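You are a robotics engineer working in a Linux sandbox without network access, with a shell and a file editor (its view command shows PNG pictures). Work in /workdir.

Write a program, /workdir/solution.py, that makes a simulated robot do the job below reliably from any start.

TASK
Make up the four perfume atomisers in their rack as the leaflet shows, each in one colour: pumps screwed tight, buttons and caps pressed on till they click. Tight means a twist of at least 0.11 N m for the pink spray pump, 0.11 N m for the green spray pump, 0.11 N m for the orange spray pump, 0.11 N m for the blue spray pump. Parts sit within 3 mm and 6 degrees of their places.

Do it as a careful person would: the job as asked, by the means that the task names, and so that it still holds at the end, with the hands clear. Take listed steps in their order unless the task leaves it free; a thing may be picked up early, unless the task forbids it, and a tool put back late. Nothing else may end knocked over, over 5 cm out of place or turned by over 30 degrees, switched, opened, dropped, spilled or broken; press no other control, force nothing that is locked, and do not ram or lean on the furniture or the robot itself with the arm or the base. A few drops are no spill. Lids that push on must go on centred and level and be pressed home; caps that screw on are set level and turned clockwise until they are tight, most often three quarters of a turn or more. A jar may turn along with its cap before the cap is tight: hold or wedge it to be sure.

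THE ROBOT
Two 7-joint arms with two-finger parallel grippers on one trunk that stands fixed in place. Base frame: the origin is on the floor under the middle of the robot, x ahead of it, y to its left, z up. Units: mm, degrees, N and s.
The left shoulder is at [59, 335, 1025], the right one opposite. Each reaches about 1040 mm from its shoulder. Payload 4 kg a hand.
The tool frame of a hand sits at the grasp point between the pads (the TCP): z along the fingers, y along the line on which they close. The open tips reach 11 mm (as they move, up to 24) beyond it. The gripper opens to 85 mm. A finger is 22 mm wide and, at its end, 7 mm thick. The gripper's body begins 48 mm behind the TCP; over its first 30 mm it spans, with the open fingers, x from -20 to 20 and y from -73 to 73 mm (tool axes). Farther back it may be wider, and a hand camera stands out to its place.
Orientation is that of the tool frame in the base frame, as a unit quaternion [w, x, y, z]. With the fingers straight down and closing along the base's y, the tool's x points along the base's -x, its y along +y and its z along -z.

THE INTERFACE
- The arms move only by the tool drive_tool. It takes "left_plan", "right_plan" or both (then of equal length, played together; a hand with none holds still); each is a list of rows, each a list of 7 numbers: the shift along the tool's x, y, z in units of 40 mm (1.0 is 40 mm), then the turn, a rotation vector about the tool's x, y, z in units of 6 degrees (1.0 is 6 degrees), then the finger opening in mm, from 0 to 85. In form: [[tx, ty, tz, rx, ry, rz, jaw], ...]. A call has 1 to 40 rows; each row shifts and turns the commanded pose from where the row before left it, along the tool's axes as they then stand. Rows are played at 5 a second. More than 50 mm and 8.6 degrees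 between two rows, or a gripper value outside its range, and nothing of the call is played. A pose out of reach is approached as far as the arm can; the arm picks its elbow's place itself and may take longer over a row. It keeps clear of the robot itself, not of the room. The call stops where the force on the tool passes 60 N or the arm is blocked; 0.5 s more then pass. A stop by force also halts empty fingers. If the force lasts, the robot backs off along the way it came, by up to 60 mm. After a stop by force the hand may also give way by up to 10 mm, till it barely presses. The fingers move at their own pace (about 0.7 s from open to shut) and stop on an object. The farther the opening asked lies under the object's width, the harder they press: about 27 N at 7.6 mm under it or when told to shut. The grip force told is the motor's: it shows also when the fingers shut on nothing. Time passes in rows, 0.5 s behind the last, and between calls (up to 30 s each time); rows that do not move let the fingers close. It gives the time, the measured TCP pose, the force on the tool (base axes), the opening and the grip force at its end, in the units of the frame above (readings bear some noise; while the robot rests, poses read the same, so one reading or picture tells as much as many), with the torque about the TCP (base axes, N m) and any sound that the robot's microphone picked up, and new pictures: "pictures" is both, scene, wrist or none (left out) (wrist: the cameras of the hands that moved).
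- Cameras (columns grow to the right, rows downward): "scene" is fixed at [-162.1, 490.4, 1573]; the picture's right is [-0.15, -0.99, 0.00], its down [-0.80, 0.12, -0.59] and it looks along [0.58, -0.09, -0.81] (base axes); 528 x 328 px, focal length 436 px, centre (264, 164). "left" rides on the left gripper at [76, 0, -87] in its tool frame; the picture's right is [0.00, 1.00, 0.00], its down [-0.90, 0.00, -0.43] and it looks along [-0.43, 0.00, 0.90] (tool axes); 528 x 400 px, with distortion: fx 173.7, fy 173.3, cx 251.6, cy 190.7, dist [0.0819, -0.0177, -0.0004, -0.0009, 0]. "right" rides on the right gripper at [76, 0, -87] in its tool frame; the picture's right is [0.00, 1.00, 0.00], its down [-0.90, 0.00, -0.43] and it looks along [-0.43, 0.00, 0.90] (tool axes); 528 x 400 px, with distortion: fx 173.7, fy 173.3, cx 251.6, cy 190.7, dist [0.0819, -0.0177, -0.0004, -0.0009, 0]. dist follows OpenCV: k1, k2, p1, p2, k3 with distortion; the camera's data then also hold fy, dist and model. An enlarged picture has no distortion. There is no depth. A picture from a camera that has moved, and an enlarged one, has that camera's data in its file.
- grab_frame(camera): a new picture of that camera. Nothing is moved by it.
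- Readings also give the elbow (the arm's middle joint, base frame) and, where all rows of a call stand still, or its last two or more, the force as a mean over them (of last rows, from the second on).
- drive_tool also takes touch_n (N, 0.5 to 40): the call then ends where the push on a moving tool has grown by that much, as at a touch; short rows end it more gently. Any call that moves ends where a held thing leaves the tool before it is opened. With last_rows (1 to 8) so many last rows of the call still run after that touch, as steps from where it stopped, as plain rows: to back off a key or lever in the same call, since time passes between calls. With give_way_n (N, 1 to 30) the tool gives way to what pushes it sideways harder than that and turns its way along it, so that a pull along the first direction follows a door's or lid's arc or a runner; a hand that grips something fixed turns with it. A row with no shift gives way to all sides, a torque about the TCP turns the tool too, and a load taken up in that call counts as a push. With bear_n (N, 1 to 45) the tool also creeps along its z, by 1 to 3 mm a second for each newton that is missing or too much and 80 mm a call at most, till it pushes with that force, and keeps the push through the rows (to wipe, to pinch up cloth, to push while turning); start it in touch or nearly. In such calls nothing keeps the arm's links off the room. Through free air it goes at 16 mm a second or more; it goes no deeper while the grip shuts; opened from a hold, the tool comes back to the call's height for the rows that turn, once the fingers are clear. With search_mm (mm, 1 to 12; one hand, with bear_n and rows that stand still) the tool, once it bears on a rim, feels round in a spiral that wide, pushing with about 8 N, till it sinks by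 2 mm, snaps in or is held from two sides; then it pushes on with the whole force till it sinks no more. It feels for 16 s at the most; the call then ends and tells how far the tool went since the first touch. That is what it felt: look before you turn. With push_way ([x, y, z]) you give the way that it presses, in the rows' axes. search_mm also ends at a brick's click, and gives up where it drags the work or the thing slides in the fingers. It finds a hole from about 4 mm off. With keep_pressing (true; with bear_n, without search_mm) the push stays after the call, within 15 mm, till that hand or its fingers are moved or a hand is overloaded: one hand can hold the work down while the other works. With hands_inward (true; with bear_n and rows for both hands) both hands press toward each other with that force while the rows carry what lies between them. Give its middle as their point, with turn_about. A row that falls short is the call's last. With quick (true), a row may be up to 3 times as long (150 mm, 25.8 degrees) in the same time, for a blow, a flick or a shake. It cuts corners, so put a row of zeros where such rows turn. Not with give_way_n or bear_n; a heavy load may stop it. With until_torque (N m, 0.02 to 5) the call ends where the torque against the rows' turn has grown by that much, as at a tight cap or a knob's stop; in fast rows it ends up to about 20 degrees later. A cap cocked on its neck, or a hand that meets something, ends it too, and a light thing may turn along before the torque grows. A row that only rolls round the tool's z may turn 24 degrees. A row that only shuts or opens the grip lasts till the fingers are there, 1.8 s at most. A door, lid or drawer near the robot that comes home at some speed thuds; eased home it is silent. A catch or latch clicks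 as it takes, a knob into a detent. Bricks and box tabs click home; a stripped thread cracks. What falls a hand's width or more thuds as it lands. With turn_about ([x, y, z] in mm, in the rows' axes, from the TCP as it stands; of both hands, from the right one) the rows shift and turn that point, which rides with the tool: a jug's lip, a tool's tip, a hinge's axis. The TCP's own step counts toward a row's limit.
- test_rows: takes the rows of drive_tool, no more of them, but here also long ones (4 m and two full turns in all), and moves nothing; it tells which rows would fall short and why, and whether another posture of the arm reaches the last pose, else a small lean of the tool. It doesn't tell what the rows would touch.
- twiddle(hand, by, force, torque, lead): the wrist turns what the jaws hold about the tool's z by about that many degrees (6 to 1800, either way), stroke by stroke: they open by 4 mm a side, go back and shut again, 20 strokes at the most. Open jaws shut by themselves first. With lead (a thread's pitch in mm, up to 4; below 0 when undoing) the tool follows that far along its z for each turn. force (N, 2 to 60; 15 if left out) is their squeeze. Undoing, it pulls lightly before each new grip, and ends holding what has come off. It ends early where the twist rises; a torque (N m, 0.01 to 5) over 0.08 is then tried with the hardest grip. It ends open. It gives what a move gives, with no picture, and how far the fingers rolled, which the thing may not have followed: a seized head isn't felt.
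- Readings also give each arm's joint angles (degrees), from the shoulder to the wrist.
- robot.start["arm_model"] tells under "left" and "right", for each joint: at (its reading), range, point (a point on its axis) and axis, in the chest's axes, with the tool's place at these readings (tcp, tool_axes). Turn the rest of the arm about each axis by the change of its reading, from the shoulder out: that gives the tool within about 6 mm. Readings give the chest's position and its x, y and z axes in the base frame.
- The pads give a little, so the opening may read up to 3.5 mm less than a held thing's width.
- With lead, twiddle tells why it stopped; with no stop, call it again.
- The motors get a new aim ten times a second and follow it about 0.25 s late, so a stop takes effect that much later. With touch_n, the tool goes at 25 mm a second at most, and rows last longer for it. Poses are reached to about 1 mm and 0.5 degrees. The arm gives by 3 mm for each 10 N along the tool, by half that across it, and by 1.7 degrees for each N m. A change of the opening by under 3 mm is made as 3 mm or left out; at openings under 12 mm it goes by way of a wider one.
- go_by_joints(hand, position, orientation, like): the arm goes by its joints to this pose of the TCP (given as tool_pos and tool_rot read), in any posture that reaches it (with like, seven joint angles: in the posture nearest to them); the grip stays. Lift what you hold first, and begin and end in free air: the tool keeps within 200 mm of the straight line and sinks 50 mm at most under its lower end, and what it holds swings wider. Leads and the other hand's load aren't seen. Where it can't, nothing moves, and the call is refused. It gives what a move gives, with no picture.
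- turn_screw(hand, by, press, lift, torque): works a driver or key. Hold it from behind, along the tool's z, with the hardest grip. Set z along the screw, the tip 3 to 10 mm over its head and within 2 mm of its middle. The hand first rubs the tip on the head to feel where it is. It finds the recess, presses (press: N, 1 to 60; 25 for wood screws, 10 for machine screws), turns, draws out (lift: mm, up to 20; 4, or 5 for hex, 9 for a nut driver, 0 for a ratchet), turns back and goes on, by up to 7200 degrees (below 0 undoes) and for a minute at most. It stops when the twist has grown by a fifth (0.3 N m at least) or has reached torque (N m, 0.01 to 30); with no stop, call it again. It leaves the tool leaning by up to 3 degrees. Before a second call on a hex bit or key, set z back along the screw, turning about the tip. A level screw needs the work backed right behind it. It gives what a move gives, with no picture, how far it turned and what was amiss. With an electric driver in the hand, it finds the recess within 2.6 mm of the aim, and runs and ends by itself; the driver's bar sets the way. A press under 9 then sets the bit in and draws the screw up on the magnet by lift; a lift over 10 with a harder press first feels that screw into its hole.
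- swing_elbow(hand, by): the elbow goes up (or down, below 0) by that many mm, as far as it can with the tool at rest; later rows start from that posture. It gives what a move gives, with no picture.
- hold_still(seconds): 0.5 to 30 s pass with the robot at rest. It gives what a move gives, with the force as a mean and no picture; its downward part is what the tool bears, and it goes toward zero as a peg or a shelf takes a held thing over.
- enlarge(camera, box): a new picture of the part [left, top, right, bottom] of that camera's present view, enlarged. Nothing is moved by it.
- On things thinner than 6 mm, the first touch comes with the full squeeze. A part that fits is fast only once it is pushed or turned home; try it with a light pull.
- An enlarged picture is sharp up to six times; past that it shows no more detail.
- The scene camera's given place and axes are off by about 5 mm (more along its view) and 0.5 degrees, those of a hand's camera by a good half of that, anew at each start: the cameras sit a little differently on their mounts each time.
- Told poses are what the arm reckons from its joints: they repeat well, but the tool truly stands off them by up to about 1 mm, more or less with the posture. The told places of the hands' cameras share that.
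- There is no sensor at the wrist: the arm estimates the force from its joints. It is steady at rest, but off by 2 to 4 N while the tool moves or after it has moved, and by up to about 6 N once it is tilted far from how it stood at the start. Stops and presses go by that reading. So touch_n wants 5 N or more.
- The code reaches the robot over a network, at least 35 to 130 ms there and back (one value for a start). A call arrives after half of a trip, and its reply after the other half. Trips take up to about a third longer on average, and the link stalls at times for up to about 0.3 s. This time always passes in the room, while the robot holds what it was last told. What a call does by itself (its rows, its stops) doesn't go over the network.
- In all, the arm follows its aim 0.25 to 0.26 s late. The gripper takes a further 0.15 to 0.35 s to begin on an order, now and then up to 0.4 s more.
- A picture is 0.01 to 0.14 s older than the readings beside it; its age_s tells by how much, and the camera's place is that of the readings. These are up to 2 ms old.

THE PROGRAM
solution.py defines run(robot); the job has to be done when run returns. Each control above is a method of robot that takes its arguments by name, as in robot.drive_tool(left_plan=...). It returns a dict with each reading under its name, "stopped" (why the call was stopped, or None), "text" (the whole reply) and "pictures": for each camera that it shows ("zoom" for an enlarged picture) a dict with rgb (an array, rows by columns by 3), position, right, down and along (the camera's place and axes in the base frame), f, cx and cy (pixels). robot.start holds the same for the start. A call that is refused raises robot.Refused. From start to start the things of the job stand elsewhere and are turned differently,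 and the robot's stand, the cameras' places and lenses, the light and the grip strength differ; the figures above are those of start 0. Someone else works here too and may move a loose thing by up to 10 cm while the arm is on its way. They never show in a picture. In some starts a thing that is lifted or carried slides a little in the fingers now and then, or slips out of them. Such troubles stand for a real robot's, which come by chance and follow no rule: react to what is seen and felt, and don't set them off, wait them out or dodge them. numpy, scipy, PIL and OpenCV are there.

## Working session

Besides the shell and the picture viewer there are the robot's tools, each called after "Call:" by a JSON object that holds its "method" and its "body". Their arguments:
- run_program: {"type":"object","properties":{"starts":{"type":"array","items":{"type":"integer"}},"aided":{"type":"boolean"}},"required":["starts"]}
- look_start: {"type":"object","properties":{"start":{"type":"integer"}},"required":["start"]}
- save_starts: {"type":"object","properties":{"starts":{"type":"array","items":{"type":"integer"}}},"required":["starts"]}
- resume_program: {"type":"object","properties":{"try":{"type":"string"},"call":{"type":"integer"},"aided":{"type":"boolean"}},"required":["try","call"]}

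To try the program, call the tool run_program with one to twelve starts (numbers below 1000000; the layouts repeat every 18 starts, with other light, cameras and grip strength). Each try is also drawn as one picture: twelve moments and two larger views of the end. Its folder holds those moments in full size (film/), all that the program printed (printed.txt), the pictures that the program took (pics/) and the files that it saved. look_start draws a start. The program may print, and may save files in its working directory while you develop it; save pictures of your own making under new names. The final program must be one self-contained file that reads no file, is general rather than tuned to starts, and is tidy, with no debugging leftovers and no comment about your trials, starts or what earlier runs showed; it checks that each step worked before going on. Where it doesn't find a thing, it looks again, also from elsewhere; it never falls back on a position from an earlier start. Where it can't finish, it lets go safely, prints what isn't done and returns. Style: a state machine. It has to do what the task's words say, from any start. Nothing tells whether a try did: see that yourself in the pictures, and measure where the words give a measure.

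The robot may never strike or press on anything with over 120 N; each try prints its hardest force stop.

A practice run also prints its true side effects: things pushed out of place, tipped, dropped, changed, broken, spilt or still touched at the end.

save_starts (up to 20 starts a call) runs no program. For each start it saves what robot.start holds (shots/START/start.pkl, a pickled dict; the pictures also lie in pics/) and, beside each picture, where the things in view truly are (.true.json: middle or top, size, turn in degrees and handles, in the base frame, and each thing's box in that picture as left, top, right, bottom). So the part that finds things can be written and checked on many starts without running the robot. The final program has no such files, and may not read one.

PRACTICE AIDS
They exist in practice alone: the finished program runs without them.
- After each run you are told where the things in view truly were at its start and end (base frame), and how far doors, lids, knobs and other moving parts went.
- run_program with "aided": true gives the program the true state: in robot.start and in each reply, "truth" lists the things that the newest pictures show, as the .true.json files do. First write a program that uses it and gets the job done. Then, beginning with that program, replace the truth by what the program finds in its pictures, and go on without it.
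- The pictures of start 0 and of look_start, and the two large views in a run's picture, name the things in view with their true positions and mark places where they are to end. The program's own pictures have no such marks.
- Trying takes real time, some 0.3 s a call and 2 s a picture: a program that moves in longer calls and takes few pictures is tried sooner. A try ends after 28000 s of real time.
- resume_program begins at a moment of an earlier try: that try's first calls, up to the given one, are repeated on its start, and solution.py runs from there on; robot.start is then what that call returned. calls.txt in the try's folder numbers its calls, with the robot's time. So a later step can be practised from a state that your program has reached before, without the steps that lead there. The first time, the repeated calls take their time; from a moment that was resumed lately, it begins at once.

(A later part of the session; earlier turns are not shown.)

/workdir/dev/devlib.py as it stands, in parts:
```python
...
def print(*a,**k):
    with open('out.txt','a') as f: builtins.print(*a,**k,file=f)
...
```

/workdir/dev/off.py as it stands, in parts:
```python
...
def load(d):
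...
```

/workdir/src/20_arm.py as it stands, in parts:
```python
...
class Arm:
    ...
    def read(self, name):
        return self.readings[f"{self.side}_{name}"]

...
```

```bash
cd /workdir && cat dev/scr.py; python3 dev/scr.py 015_start0 | cut -c1-220 | head -70; ls runs/015_start0; cat dev/ins.py
```

```text
import re,sys
for r in sys.argv[1:]:
    L=open(f'runs/{r}/out.txt').read().splitlines()
    def T(l):
        m=re.search(r' T \[([^\]]*)\] g (\S+) (\S+)',l); return (float(m[1].split()[2]),float(m[2]),float(m[3])) if m else (9,0,0)
    s=''
    for i,l in enumerate(L):
        if l.startswith('== screw'): s+=f'\n{r} {l} {L[i+1].strip()[15:]}\n   '
        if 'until_torque' in l:
            m=re.search(r'stopped in row (\d+)',l); n=re.search(r' n(\d+) ',l)[1]
            s+=f"{(m[1]+'/'+n) if m else '-'}:{(T(l)[0]-T(L[i-1])[0])*100:.0f},{(T(l)[0]-T(L[i+1])[0])*100:.0f} "
            g=T(l)[2]
        if 'SCREW' in l or l.startswith('== check') and 'pump' in l: s+=f' grip {g} | '+l
    print(s)

015_start0 == screw pink pump t=364.2 left [33. 12.] stroke 90
   -:25,4 -:16,3 -:-13,1 -:12,7 7/12:25,0 -:3,1 -:0,2 -:2,3 -:13,2 -:16,3 -:8,-2 -:22,2 12/20:9,-1 -:10,14 -:6,10 -:5,10 6/20:12,0 -:19,11 13/20:17,0 6/20:-4,-1 13/20:14,0 -:3,8 6/20:15,1 5/20:17,0  grip 14.1 | == check 
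015_start0 == screw green pump t=636.3 left [25. 12.] stroke 90
   -:0,1 -:9,1 -:10,3 -:2,-1 -:18,2 -:7,1 -:3,-1 -:4,2 -:1,1 -:3,1 -:8,2 18/20:16,-1 -:-4,4 -:18,2 -:29,9 15/20:17,0 7/20:2,1 14/20:21,-1 6/20:11,0 -:9,3 6/20:11,1 4/20:14,1  grip 14.3 | == check green pump t=857.9
015_start0 == screw orange pump t=908.0 left [18. 12.] stroke 90
   -:-11,0 -:1,-2 -:7,0 -:11,1 -:-1,5 -:-3,1 -:13,0 -:-3,-3 -:2,1 -:17,-2 -:4,-1 -:17,16 -:7,10 -:16,12 4/20:8,0 16/20:13,-2 4/20:14,0 15/20:16,1 6/20:12,1 -:11,13 -:4,11 3/20:19,1 -:3,3 16/20:17,-1 6/20:12,-1  grip 14.5
015_start0 == screw orange pump t=1157.1 left [18. 12.] stroke 90
   -:13,13 4/12:18,1 -:9,11 3/12:12,0 9/12:7,-2 -:15,5 -:11,13 -:20,17 9/12:15,-1 -:9,10 4/12:6,0 3/12:21,0  grip 14.5 | orange pump, SCREW: it jams after 716 degrees
015_start0 == screw orange pump t=1271.9 left [18. 12.] stroke 90
   -:-3,8 5/12:9,-1 4/12:19,-1 -:2,5 7/20:12,0 -:13,6 6/20:17,0 6/20:16,0  grip 14.8 | == check orange pump t=1344.8
015_start0 == screw blue pump t=1393.4 left [12. 12.] stroke 90
   -:7,2 -:4,0 -:6,-4 -:17,1 -:6,-2 -:7,1 -:9,1 -:-6,1 -:9,-1 -:4,-1 -:2,2 20/20:22,0 -:13,9 -:1,5 14/20:14,-1 -:17,11 9/20:22,0 6/20:10,1 -:7,8 15/20:11,-2 -:11,9 15/20:10,-1 -:16,8  grip 14.6 | blue pump, SCREW: it tur
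015_start0 == screw blue pump t=1643.2 left [12. 12.] stroke 90
   -:1,4 7/12:15,0 -:25,13 -:22,7 -:7,10 9/12:20,-1 -:18,17 4/12:16,-5 12/12:6,-1 -:19,5 -:-1,10 3/12:15,0 -:13,7 7/20:13,1 -:13,10 -:20,9 15/20:8,0 6/20:4,0 8/20:5,0 16/20:9,0 6/20:15,0 5/20:14,0  grip 14.0 | == check b
calls.txt
film
film.png
log.pkl
out.txt
pics
printed.txt
solution.py
import re,sys
for r in sys.argv[1:]:
    txt=open(f'runs/{r}/out.txt').read()
    for blk in re.split(r'\n(?=== )',txt):
        if blk.startswith('== insert') or blk.startswith('== press'):
            h=blk.split('\n')[0].split(); s=''
            for l in blk.split('\n'):
                if 'fit<held' in l: s+=' H'+re.search(r'sup (.*)',l)[1].replace('  ',' ').strip()
                if 'fit<sight' in l: s+=' S'+re.search(r'sup (\S+)',l)[1]
                if '[sight_pocket' in l: s+=re.search(r' d\[[^\]]*\]',l)[0].replace('  ',' ')
                if 'touch_n' in l or 'bear_n' in l:
                    e=re.search(r' e \[([^\]]*)\] F \[([^\]]*)\]',l); b=re.search(r"bear_n': (\S+?),",l)
                    s+=f" {'B'+b[1] if b else 'T'}({float(e[1].split()[2]):.1f},F{float(e[2].split()[2]):.0f})"+('!' if 'snap' in l else '')
                    m=re.search(r'first touch: (\[.*?\])',l)
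                    if m: s+=m[1]
                if re.match(r'[a-z]',l): s+=' ***'+l
            if h[1]=='insert': print(f'\n{r[-2:]} {h[2][0]} {h[3]}',s,end='')
            else: print(' |',s,end='')
```

```bash
cd /workdir && grep -n "^== " runs/015_start1/out.txt | awk '{print $2,$3,$4,$5}' | tr '\n' ';' | cut -c1-5000; cat dev/mock.py | head -150
```

```text
find_rack pink vial t=0.0;survey pink vial t=28.6;seek pink vial t=47.7;face pink vial t=54.0;pick pink vial t=61.4;insert pink vial t=80.5;check pink vial t=94.8;seek green vial t=97.8;face green vial t=100.1;pick green vial t=104.0;insert green vial t=116.0;recover green vial t=124.4;seek green vial t=140.0;face green vial t=144.9;pick green vial t=148.9;insert green vial t=166.8;check green vial t=181.0;seek orange vial t=184.2;face orange vial t=186.7;pick orange vial t=190.8;insert orange vial t=202.5;check orange vial t=216.3;seek blue vial t=219.6;face blue vial t=227.1;pick blue vial t=230.9;set_down blue vial t=242.1;seek blue vial t=254.3;face blue vial t=258.0;pick blue vial t=265.2;insert blue vial t=282.0;check blue vial t=293.4;seek pink pump t=296.5;face pink pump t=299.4;pick pink pump t=299.4;insert pink pump t=310.6;screw pink pump t=324.9;check pink pump t=493.4;seek green pump t=496.6;face green pump t=500.9;pick green pump t=500.9;insert green pump t=512.0;screw green pump t=526.7;check green pump t=689.6;seek orange pump t=692.7;face orange pump t=695.9;pick orange pump t=695.9;insert orange pump t=707.5;screw orange pump t=740.5;check orange pump t=922.3;seek blue pump t=925.7;face blue pump t=929.1;pick blue pump t=929.1;insert blue pump t=940.5;screw blue pump t=974.0;check blue pump t=1185.1;seek pink button t=1188.3;face pink button t=1192.0;pick pink button t=1204.2;set_down pink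 button t=1215.2;seek pink button t=1225.4;face pink button t=1228.2;pick pink button t=1241.9;insert pink button t=1253.2;recover pink button t=1314.4;seek pink button t=1328.2;face pink button t=1333.1;pick pink button t=1346.6;insert pink button t=1357.1;press pink button t=1369.5;check pink button t=1376.5;seek green button t=1379.8;face green button t=1387.6;pick green button t=1394.8;insert green button t=1406.2;recover green button t=1414.6;seek green button t=1440.2;face green button t=1445.6;pick green button t=1456.2;insert green button t=1467.7;press green button t=1478.8;check green button t=1486.3;seek orange button t=1495.4;face orange button t=1504.0;pick orange button t=1512.1;insert orange button t=1530.5;press orange button t=1539.7;check orange button t=1546.9;seek blue button t=1551.1;face blue button t=1553.7;pick blue button t=1558.3;insert blue button t=1568.5;press blue button t=1575.5;check blue button t=1582.7;seek pink cap t=1586.3;face pink cap t=1588.7;pick pink cap t=1588.7;insert pink cap t=1598.8;press pink cap t=1607.6;check pink cap t=1614.8;seek green cap t=1618.0;face green cap t=1622.0;pick green cap t=1622.0;insert green cap t=1633.0;press green cap t=1642.5;check green cap t=1649.6;seek orange cap t=1652.8;face orange cap t=1656.8;pick orange cap t=1656.8;insert orange cap t=1667.7;press orange cap t=1676.7;check orange cap t=1683.8;seek blue cap t=1686.8;face blue cap t=1690.0;pick blue cap t=1690.0;insert blue cap t=1699.8;press blue cap t=1708.2;check blue cap t=1715.3;finish blue cap t=1718.6;
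exec(open('/workdir/dev/off.py').read())
import time,traceback,copy
from collections import Counter
VERB=int(os.environ.get('V',0))
def world(s):
    T={}
    for c in ['scene','left','right']:
        for t in json.load(open(f'/workdir/shots/{s}/pics/000_{c}.true.json'))['things']: T[t['name']]=t
    B=true_board(T); W=[]
    extra={(11,'green',BUTTON):(781,-73),(11,'pink',BUTTON):(785,-117)}
    for k in KINDS:
        for c in COLOURS:
            n=[n for n in T if n.startswith(c) and n.endswith(k.name)]
            if not n:
                xy=extra.get((s,c,k),tuple(apply(B,[-240,-20,0])[:2])); W.append(Part(c,k,resting(k,0,[*xy,758],30),detail=5)); continue
            t=T[n[0]]; z=t['foot_top_z'][0]+(40 if k is PUMP else 0)
            W.append(Part(c,k,resting(k,t['tilt'],[*t['centre'][:2],round(z)],t['yaw']),detail=5))
    return B,W
class Ref(Exception): pass
class Robot:
    Refused=Ref
    def __init__(s,n):
        s.start=pickle.load(open(f'/workdir/shots/{n}/start.pkl','rb')); s.B,s.W=world(n); s.t=0; s.st=Counter()
        s.ch={a:Chain(s.start['arm_model'][a],np.array(s.start['chest position'])) for a in('left','right')}
        s.q={a:np.array(s.start[a+'_joint angles']) for a in s.ch}; s.gap={a:85. for a in s.ch}
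        s.P={}
        for a in s.ch:
            w,x,y,z=s.start[a+'_tool_rot']; P=shift(*s.start[a+'_tool_pos']); P[:3,:3]=Rotation.from_quat([x,y,z,w]).as_matrix(); s.P[a]=P
        s.held=None; s.minm=99; s.minc=99; s.turn=0
    def reply(s,stopped=None,text=''):
        r=dict(stopped=stopped,text=text,pictures={'zoom':None})
        for a in s.ch:
            x,y,z,w=Rotation.from_matrix(s.P[a][:3,:3]).as_quat()
            r.update({a+'_tool_pos':s.P[a][:3,3].copy(),a+'_tool_rot':[w,x,y,z],a+'_joint angles':s.q[a].copy(),a+'_finger_gap':s.gap[a]})
        return r
    def drive_tool(s,left_plan=None,right_plan=None,**o):
        a='left' if left_plan else 'right'; rows=left_plan or right_plan; s.t+=.7+.2*len(rows)
        if 'until_torque' in o:
            s.turn+=1
            if s.turn%14 in(13,0): return s.reply('torque')
        for r in rows:
            m=np.array(r[:6])*ROW_UNITS
            if np.linalg.norm(m[:3])>50 or np.linalg.norm(m[3:])>8.6: raise Ref(f'row {m}')
            s.P[a]=s.P[a]@twist(m); s.q[a],mg=s.ch[a].follow(s.q[a],[s.P[a]])
            if mg<s.minm: s.minm=mg; s.whereM=(STATE[0],a,s.q[a].round())
            if s.held and s.held[0]==a: s.held[1].pose=s.P[a]@s.held[2]
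            c=apply(s.P[a],[0,0,PINCH]); near=[p for p in s.W if p.kind.coloured[0].distance(apply(inverse(p.pose),c))<8]
            if r[6]<s.gap[a] and near and r[6]<2*near[0].kind.radius and not s.held:
                p=min(near,key=lambda p:(-KINDS.index(p.kind))); s.gap[a]=width_of(p,hand_angles(s.P[a])[0]); s.held=(a,p,inverse(s.P[a])@p.pose)
            elif not(s.held and s.held[0]==a) or r[6]>s.gap[a]:
                if s.held and s.held[0]==a:
                    p=s.held[1]; s.held=None
                    if p.stance==0: p.pose=shift(*p.pose[:3,3])@turn('z',heading(p.pose[:3,0]))
                s.gap[a]=r[6]
            bodies=[b for p in s.W if not(s.held and p is s.held[1]) for b in p.bodies]+[(x,s.B) for x in(RACK,LEAFLET,*BATTENS)]
            cl=clearance(apply(s.P[a],hand_cloud(round(s.gap[a]))),bodies)
            if cl<s.minc: s.minc=cl; s.whereC=(STATE[0],a)
        return s.reply(text='heard: snap' if 'bear_n' in o else '')
    def hold_still(s,seconds): s.t+=seconds; return s.reply()
    def enlarge(s,**k): s.t+=.2; s.st['pic']+=1; return s.reply()
    def go_by_joints(s,hand,position,orientation,like):
        w,x,y,z=orientation; P=shift(*position); P[:3,:3]=Rotation.from_quat([x,y,z,w]).as_matrix()
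        s.P[hand]=P; s.q[hand]=s.ch[hand].follow(like,[P,P])[0]; s.t+=8; s.st['swing'+('H' if s.held else '')]+=1
        if s.held: s.held[1].pose=P@s.held[2]
        return s.reply()
class View:
    def __init__(s,p,arm=None):
        if arm: s.tool=arm.pose; s.eye=(arm.pose@CAMERA)[:3,3]
R=None; STATE=['']
def truep(part): return next(p for p in R.W if p.colour==part.colour and p.kind is part.kind)
def camera_offset(v): return np.zeros(3)
def guess_racks(v): return [(6,R.B)]
def slide_onto_edges(v,s,pose,*a): return pose
def fit(v,s,pose,*a,**k): return pose,1
def dot_colours(v,p): return list(COLOURS)
def colour_share(v,p): return 1
def points_backward(v,p): return False
def take_in(v,b):
    for p in R.W:
        if not any(f.colour==p.colour and f.kind is p.kind for f in b.fitted+b.loose):
            q=replace(p)
            if p.stance==0 and p.kind.mark: q.pose=p.pose@turn('z',90*(hash(p.colour)%4))
            b.loose.append(q)
def find_mark(v,p,turns):
    d=wrap(heading(truep(p).pose[:3,0])-heading(p.pose[:3,0]))
    return d if turns and min(abs(wrap(d-t)) for t in turns)<5 else None
def wrapstate(n):
    f=getattr(Job,n)
    def g(self):
        STATE[0]=f'{n} {self.step.colour} {self.step.kind.name}'; t=R.t; c=time.time()
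        try: return f(self)
        finally:
            R.st[n]+=1; TT[n]+=R.t-t
            if VERB>1 or VERB and n=='pick' and self.transfer:
                x=self.transfer
                print('  ',STATE[0],round(R.t-t),f'cpu{time.time()-c:.1f}',x and n=='pick' and (x.arm.side,x.final,np.round(hand_angles(x.pick)),np.round(hand_angles(x.put)),x.opening,round(x.cost),self.bench.local(x.goal[:3,3]).round()))
    setattr(Job,n,g)
for st in State: wrapstate(st.name.lower())
if __name__=='__main__':
  for n in map(int,sys.argv[1:]):
    R=Robot(n); TT=Counter(); c=time.time()
    if os.environ.get('MESS'):
        rng=np.random.default_rng(n+int(os.environ['MESS'])*100); b=Bench(R.B)
        for p in [R.W[i] for i in rng.permutation(16)[:6]]:
            for _ in range(200):
                pt=b.under(p.middle+rng.uniform(30,100)*toward(rng.uniform(0,360)))
                st=90 if p.kind is PUMP else rng.choice([0,0,90] if p.kind is VIAL else [0,90,180])
                pose=resting(p.kind,st,pt,rng.uniform(0,360)); cl=apply(pose,p.kind.cloud)
                if all(b.ground(x) is BOARD for x in cl[::9]) and clearance(cl,[x for o in R.W if o is not p for x in o.bodies]+[(x,R.B) for x in(RACK,STAND,*BATTENS)])>12: p.pose=pose; break
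    try: run(R)
    except Exception: traceback.print_exc()
    print(n,'t',round(R.t),'cpu',round(time.time()-c),'margin',round(R.minm,1),R.whereM,'clear',round(R.minc,1),R.whereC,{k:v for k,v in R.st.items() if k in('swing','swingH','set_down','pic','recover','survey')})
    if VERB: print({k:round(v) for k,v in TT.items()})
```

```bash
cd /workdir && python3 dev/ins.py 015_start0 015_start1 015_start2 015_start3 | grep -E "button|pump" | cut -c1-330
```

```text
t0 p pump  H0.92 d[-0.21 0.5 -0.04] r[ 0.29 -0.33 0.06] S0.89 d[-0.75 1.4  0. ] T(3.9,F1) B7.0(-5.7,F7)[-0.8, -1.3, -2.3]
t0 g pump  H0.96 d[-0.64 0.48 -0.43] r[ 0.34 -0.59 0.02] S0.90 d[0.15 1.36 0. ] T(0.8,F4)
t0 o pump  H0.94 d[ 0.3 -0.68 -0.52] r[-0.04 0.05 0.08] S0.92 d[0.4 0.53 0. ] T(4.6,F2) B7.0(-5.9,F6)[0.4, 1.5, -5.8]
t0 b pump  H0.90 d[-0.14 -0.23 -0.2 ] r[-0.04 0.1  0.07] S0.83 d[-0.21 -0.3  0. ] T(4.9,F2) B7.0(-6.0,F9)[-0.6, 2.3, -5.8]
t0 p button  H0.90 d[-0.36 0.09 -0.54] r[ 0.02 -0.66 -0.02] S0.74 d[0.2 1.42 0. ] T(1.8,F6) |  B14.0(0.6,F15)!
t0 g button  H0.93 d[-0.32 0.1  0.08] r[ 0.34 -1.21 0.04] S0.80 d[0.1 0.71 0. ] T(1.5,F5) |  B14.0(0.2,F13)!
t0 o button  H0.93 d[-0.39 0.36 -0.29] r[ 0.28 -0.96 -0.02] S0.81 d[-0.41 0.22 0. ] T(1.2,F5) |  B14.0(0.2,F14)!
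t0 b button  H0.97 d[ 0.28 0.08 -0.45] r[ 0.36 -1.45 0.01] S0.84 d[-0.8 -0.05 0. ] T(1.6,F6) |  B14.0(0.5,F14)!
t1 p pump  H0.80 d[1.38 0.48 0.36] r[ 0.06 -0.23 0.09] S0.68 d[ 0.1 -0.08 0. ] T(1.1,F3)
t1 g pump  H0.95 d[-0.65 0.56 -1.07] r[-0.05 -0.11 0.12] S0.85 d[ 0.29 -0.87 0. ] T(1.4,F4)
t1 o pump  H1.00 d[-0.82 -0.86 -0.7 ] r[-0.07 0.07 0.1 ] S0.88 d[-0.33 -1.46 0. ] T(5.0,F2) B7.0(-5.3,F7)[-0.4, 1.2, -5.0]
t1 b pump  H0.98 d[-0.43 0.04 -1.14] r[ 0.32 -0.03 -0.04] S0.86 d[-0.97 -1.21 0. ] T(4.8,F1) B7.0(-5.1,F7)[-4.5, -0.8, -5.1]
t1 p button  H0.90 d[-0.1  0.44 -0.2 ] r[ 0.71 -1.25 -0.01] S0.73 d[ 0.92 -0.92 0. ] T(5.8,F7) B7.0(5.7,F8)[1.4, 1.0, 0.1] T(5.4,F13) B7.0(5.3,F8)[0.0, 1.9, 0.0] T(4.5,F12) B7.0(4.0,F8)[1.8, 0.9, -0.5] ***pink button, INSERT: it doesn't go in
t1 p button  H0.93 d[-0.07 1.13 -0.29] r[ 0.92 -1.58 -0.01] S0.73 d[ 0.8 -0.48 0. ] T(5.4,F1) B7.0(-5.2,F1)![-1.2, -1.3, -5.3] |  B14.0(-0.2,F14)
t1 g button  H0.97 d[ 0.32 -0.52 0.21] r[-1.21 -2.04 0.03] S0.94 d[-0.88 -0.86 0. ] ***green button, INSERT: the left arm fell short
t1 g button  H0.93 d[ 0.96 0.24 -0.04] r[-1.12 -1.94 -0.01] S0.94 d[-0.58 -0.77 0. ] T(4.4,F0) B7.0(-4.5,F-0)![-0.5, 0.1, -0.9] |  B14.0(-0.2,F14)
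t1 o button  H0.83 d[-1.95 -0.62 0.14] r[-1.13 -1.  0.14] S0.93 d[-0.96 -0.86 -0. ] T(2.3,F4) |  B14.0(1.5,F14)!
t1 b button  H0.90 d[-0.41 -0.38 -1.32] r[-0.65 -0.01 0. ] S0.84 d[-0.74 0.11 0. ] T(0.2,F2)! |  B14.0(0.1,F14)
t2 g pump  H0.88 d[-1.35 1.01 -2.37] r[-0.82 -0.33 0.63] S0.97 d[ 1.  -0.64 0. ] T(4.3,F6) B7.0(0.4,F7)[-2.3, -5.3, -4.0]
t2 o pump  H0.98 d[-1.52 0.26 -3.6 ] r[ 0.13 0.29 -0.07] S0.90 d[-0.12 -0.21 -0. ] T(4.8,F2) B7.0(-4.3,F8)[-1.9, -5.7, -4.2]
t2 b pump  H0.97 d[-1.24 -0.17 -3.73] r[ 0.23 0.08 -0.08] S0.87 d[-0.71 -0.48 -0. ] T(1.4,F4)
t2 g button  H0.77 d[ 0.53 0.08 -1.02] r[ 0.05 -0.16 -0.04] S0.95 d[ 0.37 -0.88 -0. ] T(7.7,F3) B7.0(-6.1,F3)![-0.7, -1.1, -5.9] |  B14.0(0.1,F14)
t2 o button  H0.83 d[ 0.19 0.66 -1.43] r[ 0.33 0.35 -0.07] S0.83 d[ 0.15 0.08 -0. ] ***orange button, INSERT: the left arm fell short
t2 o button  H0.80 d[-0.9 -0.17 -1.51] r[-0.99 1.75 -0.02] S0.79 d[-0.42 -0.42 -0. ] T(1.4,F2) |  B14.0(-0.0,F14)!
t2 b button  H0.87 d[-1.19 -0.04 -1.28] r[-0.98 1.79 -0.03] S0.73 d[-1.46 -0.63 -0. ] T(5.5,F2) B7.0(-5.3,F2)![-0.1, -0.1, -0.8] |  B14.0(-0.4,F14)
t3 p pump  H0.95 d[-0.41 -0.45 -0.74] r[-0.03 -0.12 0.1 ] S0.95 d[-0.79 0.78 0. ] T(4.5,F-1) B7.0(-6.0,F9)[-1.2, 0.0, -2.3]
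t3 g pump  H0.96 d[-0.68 0.17 -1.02] r[ 0.09 -0.17 0.02] S0.92 d[0.06 1.05 0. ] T(1.3,F3)
t3 b pump  H0.96 d[-0.44 -0.26 -0.84] r[0.07 0.09 0.02] S0.93 d[-1.28 0.09 0. ] T(1.0,F3)
t3 p button  H1.00 d[-0.86 -0.95 -1.49] r[ 0.08 0.68 -0.05] S0.83 d[0.24 0.83 0. ] T(4.3,F2) B7.0(-6.3,F1)![1.0, 0.1, -6.1] |  B14.0(-0.1,F14)
t3 g button  H0.90 d[ 0.43 0.93 -0.08] r[ 1.16 -1.91 -0.02] S0.87 d[-0.37 0.94 -0. ] T(5.7,F0) B7.0(0.5,F7)[-1.9, -2.0, 0.4] T(5.6,F2) B7.0(0.3,F7)[0.8, 1.2, 0.0] T(4.9,F-0) B7.0(-0.4,F7)[2.1, -1.4, 0.2] ***green button, INSERT: it doesn't go in
t3 g button  H0.90 d[ 0.82 -0.86 -0.04] r[ 0.91 -1.64 0.03] S0.95 d[ 0.01 0.79 -0. ] T(2.1,F4) |  B14.0(1.0,F14)!
t3 b button  H0.93 d[-0.87 -0.35 -1.9 ] r[-0.09 0.09 0.04] S0.84 d[-1.27 -0.99 0. ] T(5.4,F1) B7.0(-5.3,F1)![-0.4, 0.1, -4.9] |  B14.0(-0.3,F13)
```

```bash
cd /workdir && awk '/^== pick pink button/{c++} c==2' runs/015_start1/out.txt | head -42 | cut -c1-260; cat dev/off.py; python3 -c "
import json;print(json.dumps(json.load(open('shots/1/pics/000_left.true.json'))['things'][:2]))"
```

```text
== pick pink button t=1241.9
    [plan<pick] right pick[-57.  20.] put[30. 20.] final=True open29 cost6 goal[724.67  -4.07 842.09] held[-4.04 -0.   27.11] 
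  #614 drive r n17 t=1247.7 p [552.8 -72.6 800.5] e [-0.59 -0.26 -0.29] F [0.4 1.2 0.6] T [-0.18  0.1   0.01] g 28.7 0.1 q [ 59  54  38  83 -13  51 -82]  
  #615 pic119 pick_pink_button
    [slide_onto_edges<pick] d[-1.19 -0.26  0.  ] r[0. 0. 0.] 
    [settle<pick] sup 0.73 pink button mid[555.06 -77.2  762.59] st0 yaw-177 top116 sc0.83 d5.0 faced=True TRUE ([556.0, -77.0, 763.0], -178.0, 0) 
    [colour_share<pick] 1.00 
  #616 drive r n1 t=1248.8 p [552.1 -71.4 801.2] e [0.09 1.21 0.39] F [1.4 1.  0.8] T [-0.27  0.25 -0.03] g 28.7 0.0 q [ 59  54  38  83 -13  51 -82]  
  #617 drive r n5 t=1250.4 p [552.2 -72.3 784.1] e [0.15 0.37 0.18] F [0.2 0.5 1.7] T [-0.15  0.19  0.03] g 28.7 0.0 q [ 59  55  38  83 -14  49 -82] {'touch_n': 9.0} 
  #618 drive r n1 t=1251.8 p [552.1 -72.1 784.7] e [0.05 0.57 0.78] F [0.2 0.3 1.7] T [-0.1   0.18 -0.01] g 12.9 26.9 q [ 59  55  38  84 -14  49 -83]  
  #619 pic120 pick_pink_button
    [fit<held_as_seen] sup 0.93 d[-0.56 -0.98  0.51] r[-2.74 -1.65  0.08] 
  #620 drive r n3 t=1253.2 p [551.5 -72.2 804.3] e [-0.53  0.44  0.39] F [ 0.7  1.4 -1.2] T [-0.23  0.13 -0.35] g 12.9 26.6 q [ 59  53  38  83 -13  51 -83]  
== insert pink button t=1253.2
  #621 drive r n17 t=1257.3 p [680.2 -29.1 906.7] e [-0.26  0.14  0.72] F [-0.1  0.4  0. ] T [ 0.1  -0.04 -0.1 ] g 12.9 27.3 q [25 45  0 69 -3 46  6]  
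  #622 pic121 insert_pink_button
    [fit<held_as_seen] sup 0.90 d[-0.1   0.44 -0.2 ] r[ 0.71 -1.25 -0.01] 
    [check_hold<insert] held[-4.56 -1.07 28.46] ax[ 0.37  0.   -0.93] seen[-3.9  -0.06 28.18] 
  #623 pic122 insert_pink_button
    [slide_onto_edges<sight_pocket] d[ 0.91 -0.89  0.  ] r[0. 0. 0.] 
    [fit<sight_pocket] sup 0.73 d[ 0.01 -0.03  0.  ] r[-0.   -0.   -0.02] 
    [sight_pocket<insert] d[ 0.92 -0.92  0.  ] r[-0.   -0.   -0.02] 
  #624 drive r n7 t=1259.7 p [720.4  -8.7 881.4] e [-0.21  0.36 -0.08] F [0.3 1.8 1.4] T [-0.22 -0.11  0.13] g 12.9 26.4 q [25 51  0 61 -3 46  6]  
  #625 drive r n6 t=1261.5 p [721.6  -8.  876. ] e [0.98 1.05 5.82] F [-0.9  0.2  6.8] T [ 0.07  0.1  -0.07] g 12.9 26.6 q [26 52  2 61 -4 45  7] {'touch_n': 6.0} 
  #626 drive r n8 t=1278.3 p [723.2  -7.  875.9] e [2.58 2.05 5.72] F [-1.7 -0.4  7.7] T [-0.21 -0.16 -0.11] g 12.9 26.8 q [26 52  1 61 -4 45  8] {'bear_n': 7.0, 'push_way': [-0.3722868329404415, -4.3546436902994305e-05, 0.9281177253575564], 'search_mm': 3.0} 
  #627 drive r n3 t=1279.5 p [724.2  -6.7 875.6] e [0.95 0.28 5.4 ] F [-3.5 -0.8 13.2] T [-0.01 -0.14 -0.12] g 12.9 27.2 q [26 52  1 61 -4 45  7] {'touch_n': 6.0} 
  #628 drive r n8 t=1296.3 p [724.1  -4.8 875.5] e [0.85 2.18 5.3 ] F [-0.8  0.2  8.1] T [-0.21 -0.09  0.11] g 12.9 27.0 q [25 53  1 59 -4 47  8] {'bear_n': 7.0, 'push_way': [-0.3723873267587771, -4.418312310089614e-06, 0.9280774099448441], 'search_mm': 3.0} [
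  #629 drive r n3 t=1297.6 p [725.   -4.8 874.7] e [0.95 0.02 4.49] F [-2.  -0.9 12.5] T [-0.11 -0.1   0.06] g 12.9 26.5 q [26 52  2 60 -4 45  6] {'touch_n': 6.0} 
  #630 drive r n8 t=1314.4 p [726.7  -4.2 874.2] e [2.65 0.62 3.99] F [-1.9  0.5  8.4] T [-0.1 -0.2  0. ] g 12.9 26.9 q [26 53  1 60 -3 46  6] {'bear_n': 7.0, 'push_way': [-0.3724299230618715, -9.38361967980347e-05, 0.9280603124813044], 'search_mm': 3.0} ['the
pink button, INSERT: it doesn't go in
== recover pink button t=1314.4
  #631 hold_ r n0 t=1315.5 p [726.6  -4.1 874.1] e [-0.1  0.1 -0.1] F [-1.8  0.6  8.1] T [-0.09 -0.19  0.  ] g 12.9 26.6 q [26 53  1 60 -3 45  6] {'seconds': 0.5} 
  #632 drive r n18 t=1319.8 p [548.9 -71.4 828.3] e [-1.8   1.06 -4.88] F [0.7 1.5 0.8] T [-0.32  0.1   0.06] g 12.9 26.4 q [ 60  52  38  82  -9  55 -86]  
  #633 hold_ r n0 t=1320.9 p [548.8 -71.2 828.7] e [-1.9   1.26 -4.48] F [0.6 1.4 0.9] T [-0.29  0.09  0.03] g 12.9 26.5 q [ 60  52  38  82  -9  55 -86] {'seconds': 0.5} 
  #634 drive r n1 t=1321.8 p [550.4 -72.4 832.7] e [-0.31  0.04 -0.49] F [-0.4  0.1  0.7] T [-0.2   0.03 -0.05] g 12.9 26.6 q [ 60  51  38  82  -8  54 -85]  
  #635 drive r n16 t=1325.6 p [550.4 -72.6 785.1] e [-0.28 -0.2  -0.13] F [0.6 0.8 2.3] T [-0.22  0.25  0.15] g 12.9 26.6 q [ 59  55  36  84 -10  49 -86] {'touch_n': 6.0} 
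  #636 drive r n1 t=1326.8 p [550.3 -72.6 785.1] e [-0.38 -0.2  -0.13] F [0.5 0.9 2.3] T [-0.24  0.24  0.15] g 23.1 0.0 q [ 59  55  36  84 -10  49 -86]  
  #637 drive r n4 t=1328.2 p [550.3 -72.2 826. ] e [-0.39  0.21  0.79] F [ 0.1  1.6 -0.1] T [-0.09  0.07 -0.07] g 23.1 0.1 q [ 60  52  38  82  -9  53 -85]  
== seek pink button t=1328.2
  #638 drive r n16 t=1333.1 p [518.4 -96.1 830.3] e [0.72 0.12 0.41] F [0.1 1.3 0.1] T [-0.19 -0.19  0.1 ] g 85.0 0.0 q [ 24  33  -5 112  11  16 -11]  
  #639 pic123 seek_pink_button
    [take_in<seek]  
import glob,os,pickle,sys,json,re
exec(''.join(open(f).read() for f in sorted(glob.glob('/workdir/src/*.py'))))
np.set_printoptions(precision=2,suppress=True,linewidth=200)
from PIL import Image,ImageDraw
class FA:
    def __init__(s,pose,gap,err): s.pose,s.gap,s.camera_error=pose,gap,np.array(err,float)
def load(d):
    L=pickle.load(open(f'/workdir/runs/{d}/log.pkl','rb'))
    if 'pic' not in L[0]:
        out=[]
        for q in L:
            if 'f' not in q or 'dist' in q: continue
            T=shift(*q['tp']);T[:3,:3]=q['tR']
            out.append(dict(pic=q,tag=q['tag'],side=q['side'],tool=T,gap=q['gap'],err=np.zeros(3),truth=q['truth'],i=len(out)+1))
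        return out
    fs=sorted(glob.glob(f'/workdir/runs/{d}/pics/*_zoom.png'),key=lambda f:int(os.path.basename(f).split('_')[0]))
    for i,q in enumerate(L): q['i']=i+1; q['file']=fs[len(fs)-len(L)+i]
    return L
def view(q,err=None):
    p=dict(q['pic'])
    if 'rgb' not in p: p['rgb']=np.array(Image.open(q['file']).convert('RGB'))
    return View(p,FA(q['tool'],q['gap'],q['err'] if err is None else err))
def truth(L): return {t['name']:t for q in L[::-1] for t in (q['truth'] or [])}
def true_board(T):
    po=np.array(T['orange spray pump']['centre']); a=T['orange spray pump']['yaw']
    c=apply(shift(*po)@turn('z',a),[-178,-20,0]); l=turn('z',-a)[:3,:3]@c
    l[0]=round(l[0]/50)*50; l[1]=686+round((l[1]-686)/50)*50; l[2]=758
    return turn('z',a)@shift(*l)
def draw(v,pts=(),sc=1,text='',crop=None):
    im=cv2.resize(v.rgb.astype(np.uint8),None,fx=sc,fy=sc,interpolation=cv2.INTER_CUBIC)
    for P,c in pts:
        for p in P: cv2.circle(im,tuple(np.round(((p+.5)*sc-.5)*16).astype(int).tolist()),12,c,-1,cv2.LINE_AA,4)
    if crop is not None:
        c,h=crop; im=cv2.getRectSubPix(im,(2*h,2*h),tuple((np.array(c)*sc).tolist()))
    cv2.putText(im,text,(2,12),0,.4,(255,255,0),1); return im
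def mont(ims,cols,f='/workdir/dev/a.png'):
    w=max(i.shape[1] for i in ims);h=max(i.shape[0] for i in ims)
    M=Image.new('RGB',(w*cols,h*((len(ims)+cols-1)//cols)))
    for k,i in enumerate(ims): M.paste(Image.fromarray(i),(w*(k%cols),h*(k//cols)))
    M.save(f)
[{"name": "pink perfume vial", "centre": [565.0, 176.0, 788.0], "size": [28.0, 28.0, 60.0], "yaw": 121.0, "tilt": 0, "foot_top_z": [758.0, 818.0], "box": [264, 158, 285, 183]}, {"name": "green perfume vial", "centre": [636.0, 12.0, 788.0], "size": [28.0, 28.0, 60.0], "yaw": 62.0, "tilt": 0, "foot_top_z": [758.0, 818.0], "box": [184, 189, 207, 214]}]
```

```bash
cd /workdir && for r in 005_start0 005_start10 005_start17 005_start3 005_start6 005_start9 014_start8 014_start9 015_start0 015_start1 015_start2 015_start3; do echo $r $(stat -c %y runs/$r/solution.py | cut -c12-19) $(stat -c %y runs/$r/pics/* | sort | sed -n '1p;$p' | cut -c12-19) out $(stat -c %y runs/$r/out.txt 2>/dev/null| cut -c12-19) film $(stat -c %y runs/$r/film.png | cut -c12-19) $(tail -1 runs/$r/calls.txt | cut -c1-50); done; free -g | head -2; df -h /workdir | tail -1
```

```text
005_start0 23:42:42 00:00:00 00:00:00 out film 00:00:00 55 42.6 s enlarge
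005_start10 23:42:06 00:00:00 00:00:00 out film 00:00:00 55 52.0 s enlarge
005_start17 23:42:08 00:00:00 00:00:00 out film 00:00:00 55 47.4 s enlarge
005_start3 23:42:49 00:00:00 00:00:00 out film 00:00:00 55 45.8 s enlarge
005_start6 23:42:07 00:00:00 00:00:00 out film 00:00:00 55 49.8 s enlarge
005_start9 23:42:06 00:00:00 00:00:00 out film 00:00:00 55 47.1 s enlarge
014_start8 01:06:46 00:00:00 00:00:00 out 01:08:47 film 00:00:00 74 105.2 s enlarge
014_start9 01:06:46 00:00:00 00:00:00 out 01:07:10 film 00:00:00 11 20.5 s drive_tool
015_start0 01:48:52 00:00:00 00:00:00 out 03:13:10 film 00:00:00 1120 2268.9 s drive_tool
015_start1 01:48:51 00:00:00 00:00:00 out 02:48:24 film 00:00:00 870 1722.2 s drive_tool
015_start2 01:48:51 00:00:00 00:00:00 out 03:27:29 film 00:00:00 1490 2709.1 s drive_tool
015_start3 01:48:52 00:00:00 00:00:00 out 02:49:16 film 00:00:00 938 1745.7 s drive_tool
               total        used        free      shared  buff/cache   available
Mem:               3           0           3           0           0           3
/dev/vda        252G  2.7G   79G   4% /
```

```bash
cd /workdir && for s in 0 1 2 3; do echo start $s; awk '/^== /{st=$2} / drive | go_by /{side=$3} /pic[0-9]+ /{pic=$2} /camera_offset/{ $1=""; printf "%s %s %s:%s | ", st, side, pic, $0} /   board/{print; }' runs/015_start$s/out.txt | tr -s ' ' | cut -c1-1100; echo; done; cat dev/showlog.py
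```

```text
start 0
find_rack l pic3: [-2.3 1.75 1.82] | find_rack l pic5: None | board [485.53 484.67 757.27] -45.07713970266738 ['pink', 'green', 'orange', 'blue']
survey l pic7: [ 0.1 -0.37 0.11] | survey l pic9: [ 0.04 0.02 -0.3 ] | survey l pic11: None | seek l pic13: None | face l pic16: [ 0.54 -0.05 -0.48] | face l pic18: None | check l pic24: [ 0.32 0.01 -0. ] | 

start 1
find_rack r pic3: None | find_rack r pic5: [-3.64 0.45 -1.91] | find_rack r pic7: None | find_rack r pic9: [ 0.15 0.07 -0.13] | board [ 686.47 -100. 757.09] -90.11878109215179 ['pink', 'green', 'orange', 'blue']
survey l pic11: None | survey r pic13: None | survey r pic15: None | seek r pic17: None | face r pic20: None | face r pic22: [-0.34 -0.07 -0.26] | check l pic28: [-1.79 -1.21 -2.26] | seek l pic30: [-0.18 -0.02 0.23] | face l pic33: [-0.11 0.23 0.12] | seek l pic37: [ 0.12 0.36 -0.32] | face l pic40: [-0.2 0.31 0.24] | check r pic46: [-0.4 -0.41 0.37] | seek r pic48: None | face r pic51: None | check r pic57: [-0.17 -0.1 0.37] | 

start 2
find_rack r pic3: None | find_rack r pic5: None | board [685.11 -47.81 759.96] -89.76507436705784 ['pink', 'green', 'orange', 'blue']
survey l pic7: None | survey l pic9: None | survey r pic11: None | seek l pic13: [-2.31 -0.56 2.36] | face l pic16: [-0.14 0.16 0.35] | face l pic18: [ 0.23 -0.15 -0.34] | seek l pic23: [ 0.24 0.08 -0.06] | face l pic26: None | face l pic28: None | seek l pic33: None | face l pic36: None | face l pic38: None | seek l pic43: None | face l pic46: None | face l pic48: None | seek l pic53: None | face l pic56: None | face l pic58: None | seek l pic63: None | face l pic66: None | face l pic68: None | seek l pic73: None | face l pic76: None | face l pic78: None | seek l pic83: [0.32 0.25 0.03] | seek r pic156: [-1.04 1.55 2.47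] | seek r pic159: None | survey r pic162: None | survey r pic164: None | check r pic175: None | check r pic191: None | seek r pic193: None | seek r pic203: [-0.01 -0.2 0.12] | check r pic212: None | seek r pic214: None | check r pic223: None | check r pic228: None | check r pic255: [-0.17 0.53 0.39] | seek r pic257: None | face r pic260: None | face r pic262: None | face r pic264: None | face r pic266: None | check r pic272: None | seek r pic274: None | check r pic28

start 3
find_rack l pic3: [ 1.62 -0.18 4.36] | find_rack l pic5: [-0.12 -0.04 0.15] | board [483.78 555.78 756.54] -44.756858315870964 ['pink', 'green', 'orange', 'blue']
survey l pic7: [0.01 0.1 0.15] | survey l pic9: [-0.07 -0.13 -0.04] | survey l pic11: None | seek l pic13: [ 0.1 0.17 -0.16] | 

import sys,pickle,re,os,cv2
from PIL import Image, ImageDraw
out,cols=sys.argv[1],int(sys.argv[2]); ims=[]
sc=float(os.environ.get('SC',1))
import glob
def load(d):
    L=pickle.load(open(f'runs/{d}/log.pkl','rb')); fs=sorted(glob.glob(f'runs/{d}/pics/*_zoom.png'),key=lambda f:int(os.path.basename(f).split('_')[0]))
    for i,q in enumerate(L):
        q['i']=i+1; q['file']=fs[len(fs)-len(L)+i] if len(fs)>=len(L) else None
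    return L
for a in sys.argv[3:]:
    d,pat=a.split(':')
    for q in load(d):
        m=re.fullmatch(r'(\d+)-(\d+)',pat)
        if (m and int(m[1])<=q['i']<=int(m[2])) or str(q['i']) in pat.split(',') or re.fullmatch(pat,q['tag']):
            i=Image.open(q['file']).convert('RGB'); i=i.resize((int(i.width*sc),int(i.height*sc)),Image.LANCZOS); ImageDraw.Draw(i).text((2,2),f"{d[-7:]} {q['i']} {q['tag']}",fill=(255,255,0)); ims.append(i)
w=max(i.width for i in ims);h=max(i.height for i in ims)
M=Image.new('RGB',(w*cols,h*((len(ims)+cols-1)//cols)))
for k,i in enumerate(ims): M.paste(i,(w*(k%cols),h*(k//cols)))
M.save(out)
```

```bash
cd /workdir && SC=0.6 python3 dev/showlog.py dev/a.png 4 '015_start2:3,5,7,9,11,13,26,28' '015_start1:3,5,7,11'
```

```text
(no output)
```

View /workdir/dev/a.png

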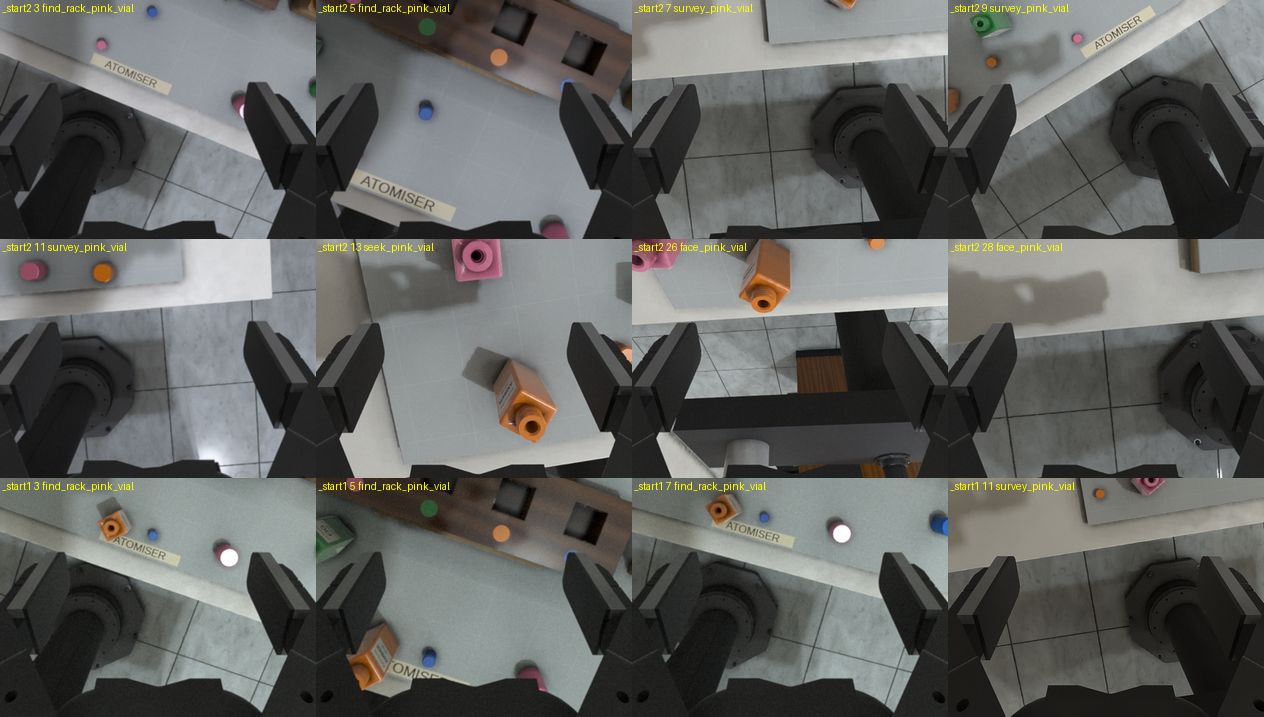

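```bash
cd /workdir && cat > dev/ins2.py <<'E'
import re,sys,numpy as np
np.set_printoptions(precision=1,suppress=True,sign=' ')
def vec(s): return np.array([float(x) for x in s.replace(',',' ').split()])
for r in sys.argv[1:]:
    txt=open(f'runs/{r}/out.txt').read(); prev=''
    for blk in re.split(r'\n(?=== )',txt):
        h=blk.split('\n')[0].split()
        if blk.startswith('== insert') and h[3] in('button','pump'):
            L=blk.split('\n'); T=[i for i,l in enumerate(L) if 'touch_n' in l]
            if T:
                i=T[0]; e0=vec(re.search(r' e \[([^\]]*)\]',L[i-1])[1]); p0=vec(re.search(r' p \[([^\]]*)\]',L[i-1])[1]); e=vec(re.search(r' e \[([^\]]*)\]',L[i])[1])
                d=vec(re.search(r'fit<held.* d\[([^\]]*)\]',blk)[1]); m=re.search(r'first touch: \[(.*?)\]',blk)
                pl=re.search(r'put\[([^\]]*)\].*held\[([^\]]*)\]',prev); h1=vec(re.search(r'check_hold<insert\] held\[([^\]]*)\]',blk)[1])
                print(r[-1],h[2][0],h[3][:4],'yaw,lean',vec(pl[1]),'hover e',e0[:2],'touch e',e,'inhand',d,'upd',h1-vec(pl[2]),'search',vec(m[1]) if m else '')
        prev=blk
E
python3 dev/ins2.py 015_start0 015_start1 015_start2 015_start3
```

```text
0 p pump yaw,lean [ 33.  10.] hover e [ 0.3  0.3] touch e [ 1.  -0.   3.9] inhand [-0.2  0.5 -0. ] upd [ 0.1  0.3  0.7] search [-0.8 -1.3 -2.3]
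0 g pump yaw,lean [ 25.  10.] hover e [ 0.7 -0.1] touch e [ 0.3 -0.2  0.8] inhand [-0.6  0.5 -0.4] upd [-1.3  0.6  0.5] search 
0 o pump yaw,lean [ 18.  10.] hover e [ 0.4 -0.8] touch e [ 0.   0.   4.6] inhand [ 0.3 -0.7 -0.5] upd [-1.2 -0.5  0.8] search [ 0.4  1.5 -5.8]
0 b pump yaw,lean [ 12.  10.] hover e [ 0.  -0.4] touch e [ 0.6 -0.4  4.9] inhand [-0.1 -0.2 -0.2] upd [-0.2 -0.5  0.9] search [-0.6  2.3 -5.8]
0 p butt yaw,lean [-0. 10.] hover e [-0.1 -0.4] touch e [ 0.5  0.   1.8] inhand [-0.4  0.1 -0.5] upd [-0.1 -0.1  0.1] search 
0 g butt yaw,lean [ 15.  10.] hover e [ 0.2  0.1] touch e [ 0.7  0.3  1.5] inhand [-0.3  0.1  0.1] upd [ 0.2  0.1  0.3] search 
0 o butt yaw,lean [ 15.  10.] hover e [ 0.3 -0. ] touch e [ 0.3  0.2  1.2] inhand [-0.4  0.4 -0.3] upd [ 0.1  0.3  0.5] search 
0 b butt yaw,lean [ 15.  10.] hover e [ 0.1 -0.5] touch e [ 0.2 -0.   1.6] inhand [ 0.3  0.1 -0.5] upd [-0.6 -0.1  0.2] search 
1 p pump yaw,lean [ 26.  20.] hover e [-0.4  0. ] touch e [-0.4 -0.1  1.1] inhand [ 1.4  0.5  0.4] upd [-0.4 -0.1  0.8] search 
1 g pump yaw,lean [ 21.  10.] hover e [-0.3  0.8] touch e [-0.   0.4  1.4] inhand [-0.7  0.6 -1.1] upd [ 1.4  0.6  0.5] search 
1 o pump yaw,lean [ 17.  10.] hover e [ 0.3 -0.3] touch e [ 0.7  0.1  5. ] inhand [-0.8 -0.9 -0.7] upd [-0.5 -0.3  0.2] search [-0.4  1.2 -5. ]
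1 b pump yaw,lean [ 11.  10.] hover e [ 0.6  0.4] touch e [ 0.6  0.9  4.8] inhand [-0.4  0.  -1.1] upd [-0.6  0.5  0.1] search [-4.5 -0.8 -5.1]
1 p butt yaw,lean [ 30.  20.] hover e [-0.2  0.4] touch e [ 1.   1.1  5.8] inhand [-0.1  0.4 -0.2] upd [-0.5 -1.1  1.4] search [ 1.4  1.   0.1]
1 p butt yaw,lean [ 30.  20.] hover e [ 0.8 -0.7] touch e [ 1.  -0.7  5.4] inhand [-0.1  1.1 -0.3] upd [-0.5  1.2  0.6] search [-1.2 -1.3 -5.3]
1 g butt yaw,lean [-30.  20.] hover e [ 0.1 -0.2] touch e [ 0.1 -0.7  4.4] inhand [ 1.   0.2 -0. ] upd [-0.1  0.9  0.5] search [-0.5  0.1 -0.9]
1 o butt yaw,lean [-45.  20.] hover e [ 0.6  0. ] touch e [ 0.2  0.5  2.3] inhand [-1.9 -0.6  0.1] upd [-1.1  1.1 -1. ] search 
1 b butt yaw,lean [ 90.  10.] hover e [-0.5  0.5] touch e [-0.1  0.5  0.2] inhand [-0.4 -0.4 -1.3] upd [ 0.4 -0.1  0.1] search 
2 g pump yaw,lean [ 25.  20.] hover e [-0.8  0.7] touch e [ 0.3 -0.2  4.3] inhand [-1.4  1.  -2.4] upd [ 0.8  0.9 -0.3] search [-2.3 -5.3 -4. ]
2 o pump yaw,lean [ 21.  10.] hover e [-0.2  0.5] touch e [ 0.4 -0.2  4.8] inhand [-1.5  0.3 -3.6] upd [ 1.  -0.  -0.4] search [-1.9 -5.7 -4.2]
2 b pump yaw,lean [ 16.  10.] hover e [ 0.3 -0.2] touch e [ 0.5 -0.7  1.4] inhand [-1.2 -0.2 -3.7] upd [-1.2 -0.4 -0.2] search 
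2 g butt yaw,lean [  0.  20.] hover e [ 1.7  0.9] touch e [ 2.2  0.8  7.7] inhand [ 0.5  0.1 -1. ] upd [ 3.2 -0.  -0.8] search [-0.7 -1.1 -5.9]
2 o butt yaw,lean [ 30.  10.] hover e [ 0.1 -0.1] touch e [ 0.6  0.1  1.4] inhand [-0.9 -0.2 -1.5] upd [-0.7 -0.6  0.8] search 
2 b butt yaw,lean [ 30.  10.] hover e [-0.3  0. ] touch e [ 0.8  0.4  5.5] inhand [-1.2 -0.  -1.3] upd [ 0.8 -0.3 -0.4] search [-0.1 -0.1 -0.8]
3 p pump yaw,lean [ 40.  10.] hover e [ 0.2 -0.2] touch e [ 0.2  0.3  4.5] inhand [-0.4 -0.5 -0.7] upd [ 0.4 -0.1 -0. ] search [-1.2  0.  -2.3]
3 g pump yaw,lean [ 33.  10.] hover e [-0.  -0.6] touch e [-0.1 -0.2  1.3] inhand [-0.7  0.2 -1. ] upd [-0.1  0.5 -0.3] search 
3 b pump yaw,lean [ 20.  10.] hover e [ 0.2  0. ] touch e [-0.3 -0.3  1. ] inhand [-0.4 -0.3 -0.8] upd [-0.5 -0.3  0.4] search 
3 p butt yaw,lean [ 165.   10.] hover e [-0.3 -0.1] touch e [-0.2 -0.2  4.3] inhand [-0.9 -0.9 -1.5] upd [-1.1 -0.   2.2] search [ 1.   0.1 -6.1]
3 g butt yaw,lean [ 30.  10.] hover e [-0.1  0.5] touch e [ 0.4  1.   5.7] inhand [ 0.4  0.9 -0.1] upd [-0.1  0.3  0.4] search [-1.9 -2.   0.4]
3 g butt yaw,lean [ 30.  10.] hover e [ 0.4 -0.2] touch e [ 0.9  0.5  2.1] inhand [ 0.8 -0.9 -0. ] upd [ 0.7 -0.6 -1.2] search 
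3 b butt yaw,lean [ 255.   10.] hover e [ 0.2 -0.4] touch e [ 0.9 -0.3  5.4] inhand [-0.9 -0.3 -1.9] upd [ 0.1 -0.7  0. ] search [-0.4  0.1 -4.9]
```

```bash
cd /workdir && grep -nE "^(== |[a-z])" runs/015_start3/out.txt | grep -E "orange|^[0-9]+:[a-z]" | head -50 | cut -c1-110 | tr '\n' ';' | cut -c1-2500
```

```text
187:== seek orange vial t=134.6;194:== face orange vial t=137.6;202:== pick orange vial t=141.6;215:== insert orange vial t=151.6;219:orange vial, INSERT: the left arm fell short;220:== recover orange vial t=158.9;228:== seek orange vial t=173.7;235:== face orange vial t=176.7;249:== pick orange vial t=184.2;262:== insert orange vial t=193.8;266:orange vial, INSERT: the left arm fell short;267:== recover orange vial t=201.1;275:== seek orange vial t=215.3;282:== face orange vial t=218.5;290:== pick orange vial t=222.2;303:== insert orange vial t=232.4;307:orange vial, INSERT: the left arm fell short;308:== recover orange vial t=239.8;375:== seek orange vial t=308.5;382:== face orange vial t=311.4;396:== pick orange vial t=318.4;409:== insert orange vial t=328.3;413:orange vial, INSERT: the left arm fell short;414:== recover orange vial t=335.6;422:== seek orange vial t=350.4;429:== face orange vial t=353.6;437:== pick orange vial t=357.2;450:== insert orange vial t=367.2;454:orange vial, INSERT: the left arm fell short;455:== recover orange vial t=374.6;463:== seek orange vial t=389.2;470:== face orange vial t=391.6;472:== pick orange vial t=391.6;485:== set_down orange vial t=402.9;494:== seek orange vial t=414.8;501:== face orange vial t=418.2;509:== pick orange vial t=421.7;522:== insert orange vial t=431.3;535:== check orange vial t=442.0;542:orange vial, CHECK: it doesn't show its label;543:== recover orange vial t=445.3;547:== seek orange vial t=448.8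;554:== face orange vial t=451.0;562:== pick orange vial t=454.1;575:== insert orange vial t=464.2;579:orange vial, INSERT: the left arm fell short;580:== recover orange vial t=468.5;588:== seek orange vial t=480.2;595:== face orange vial t=484.5;597:== pick orange vial t=484.5;
```

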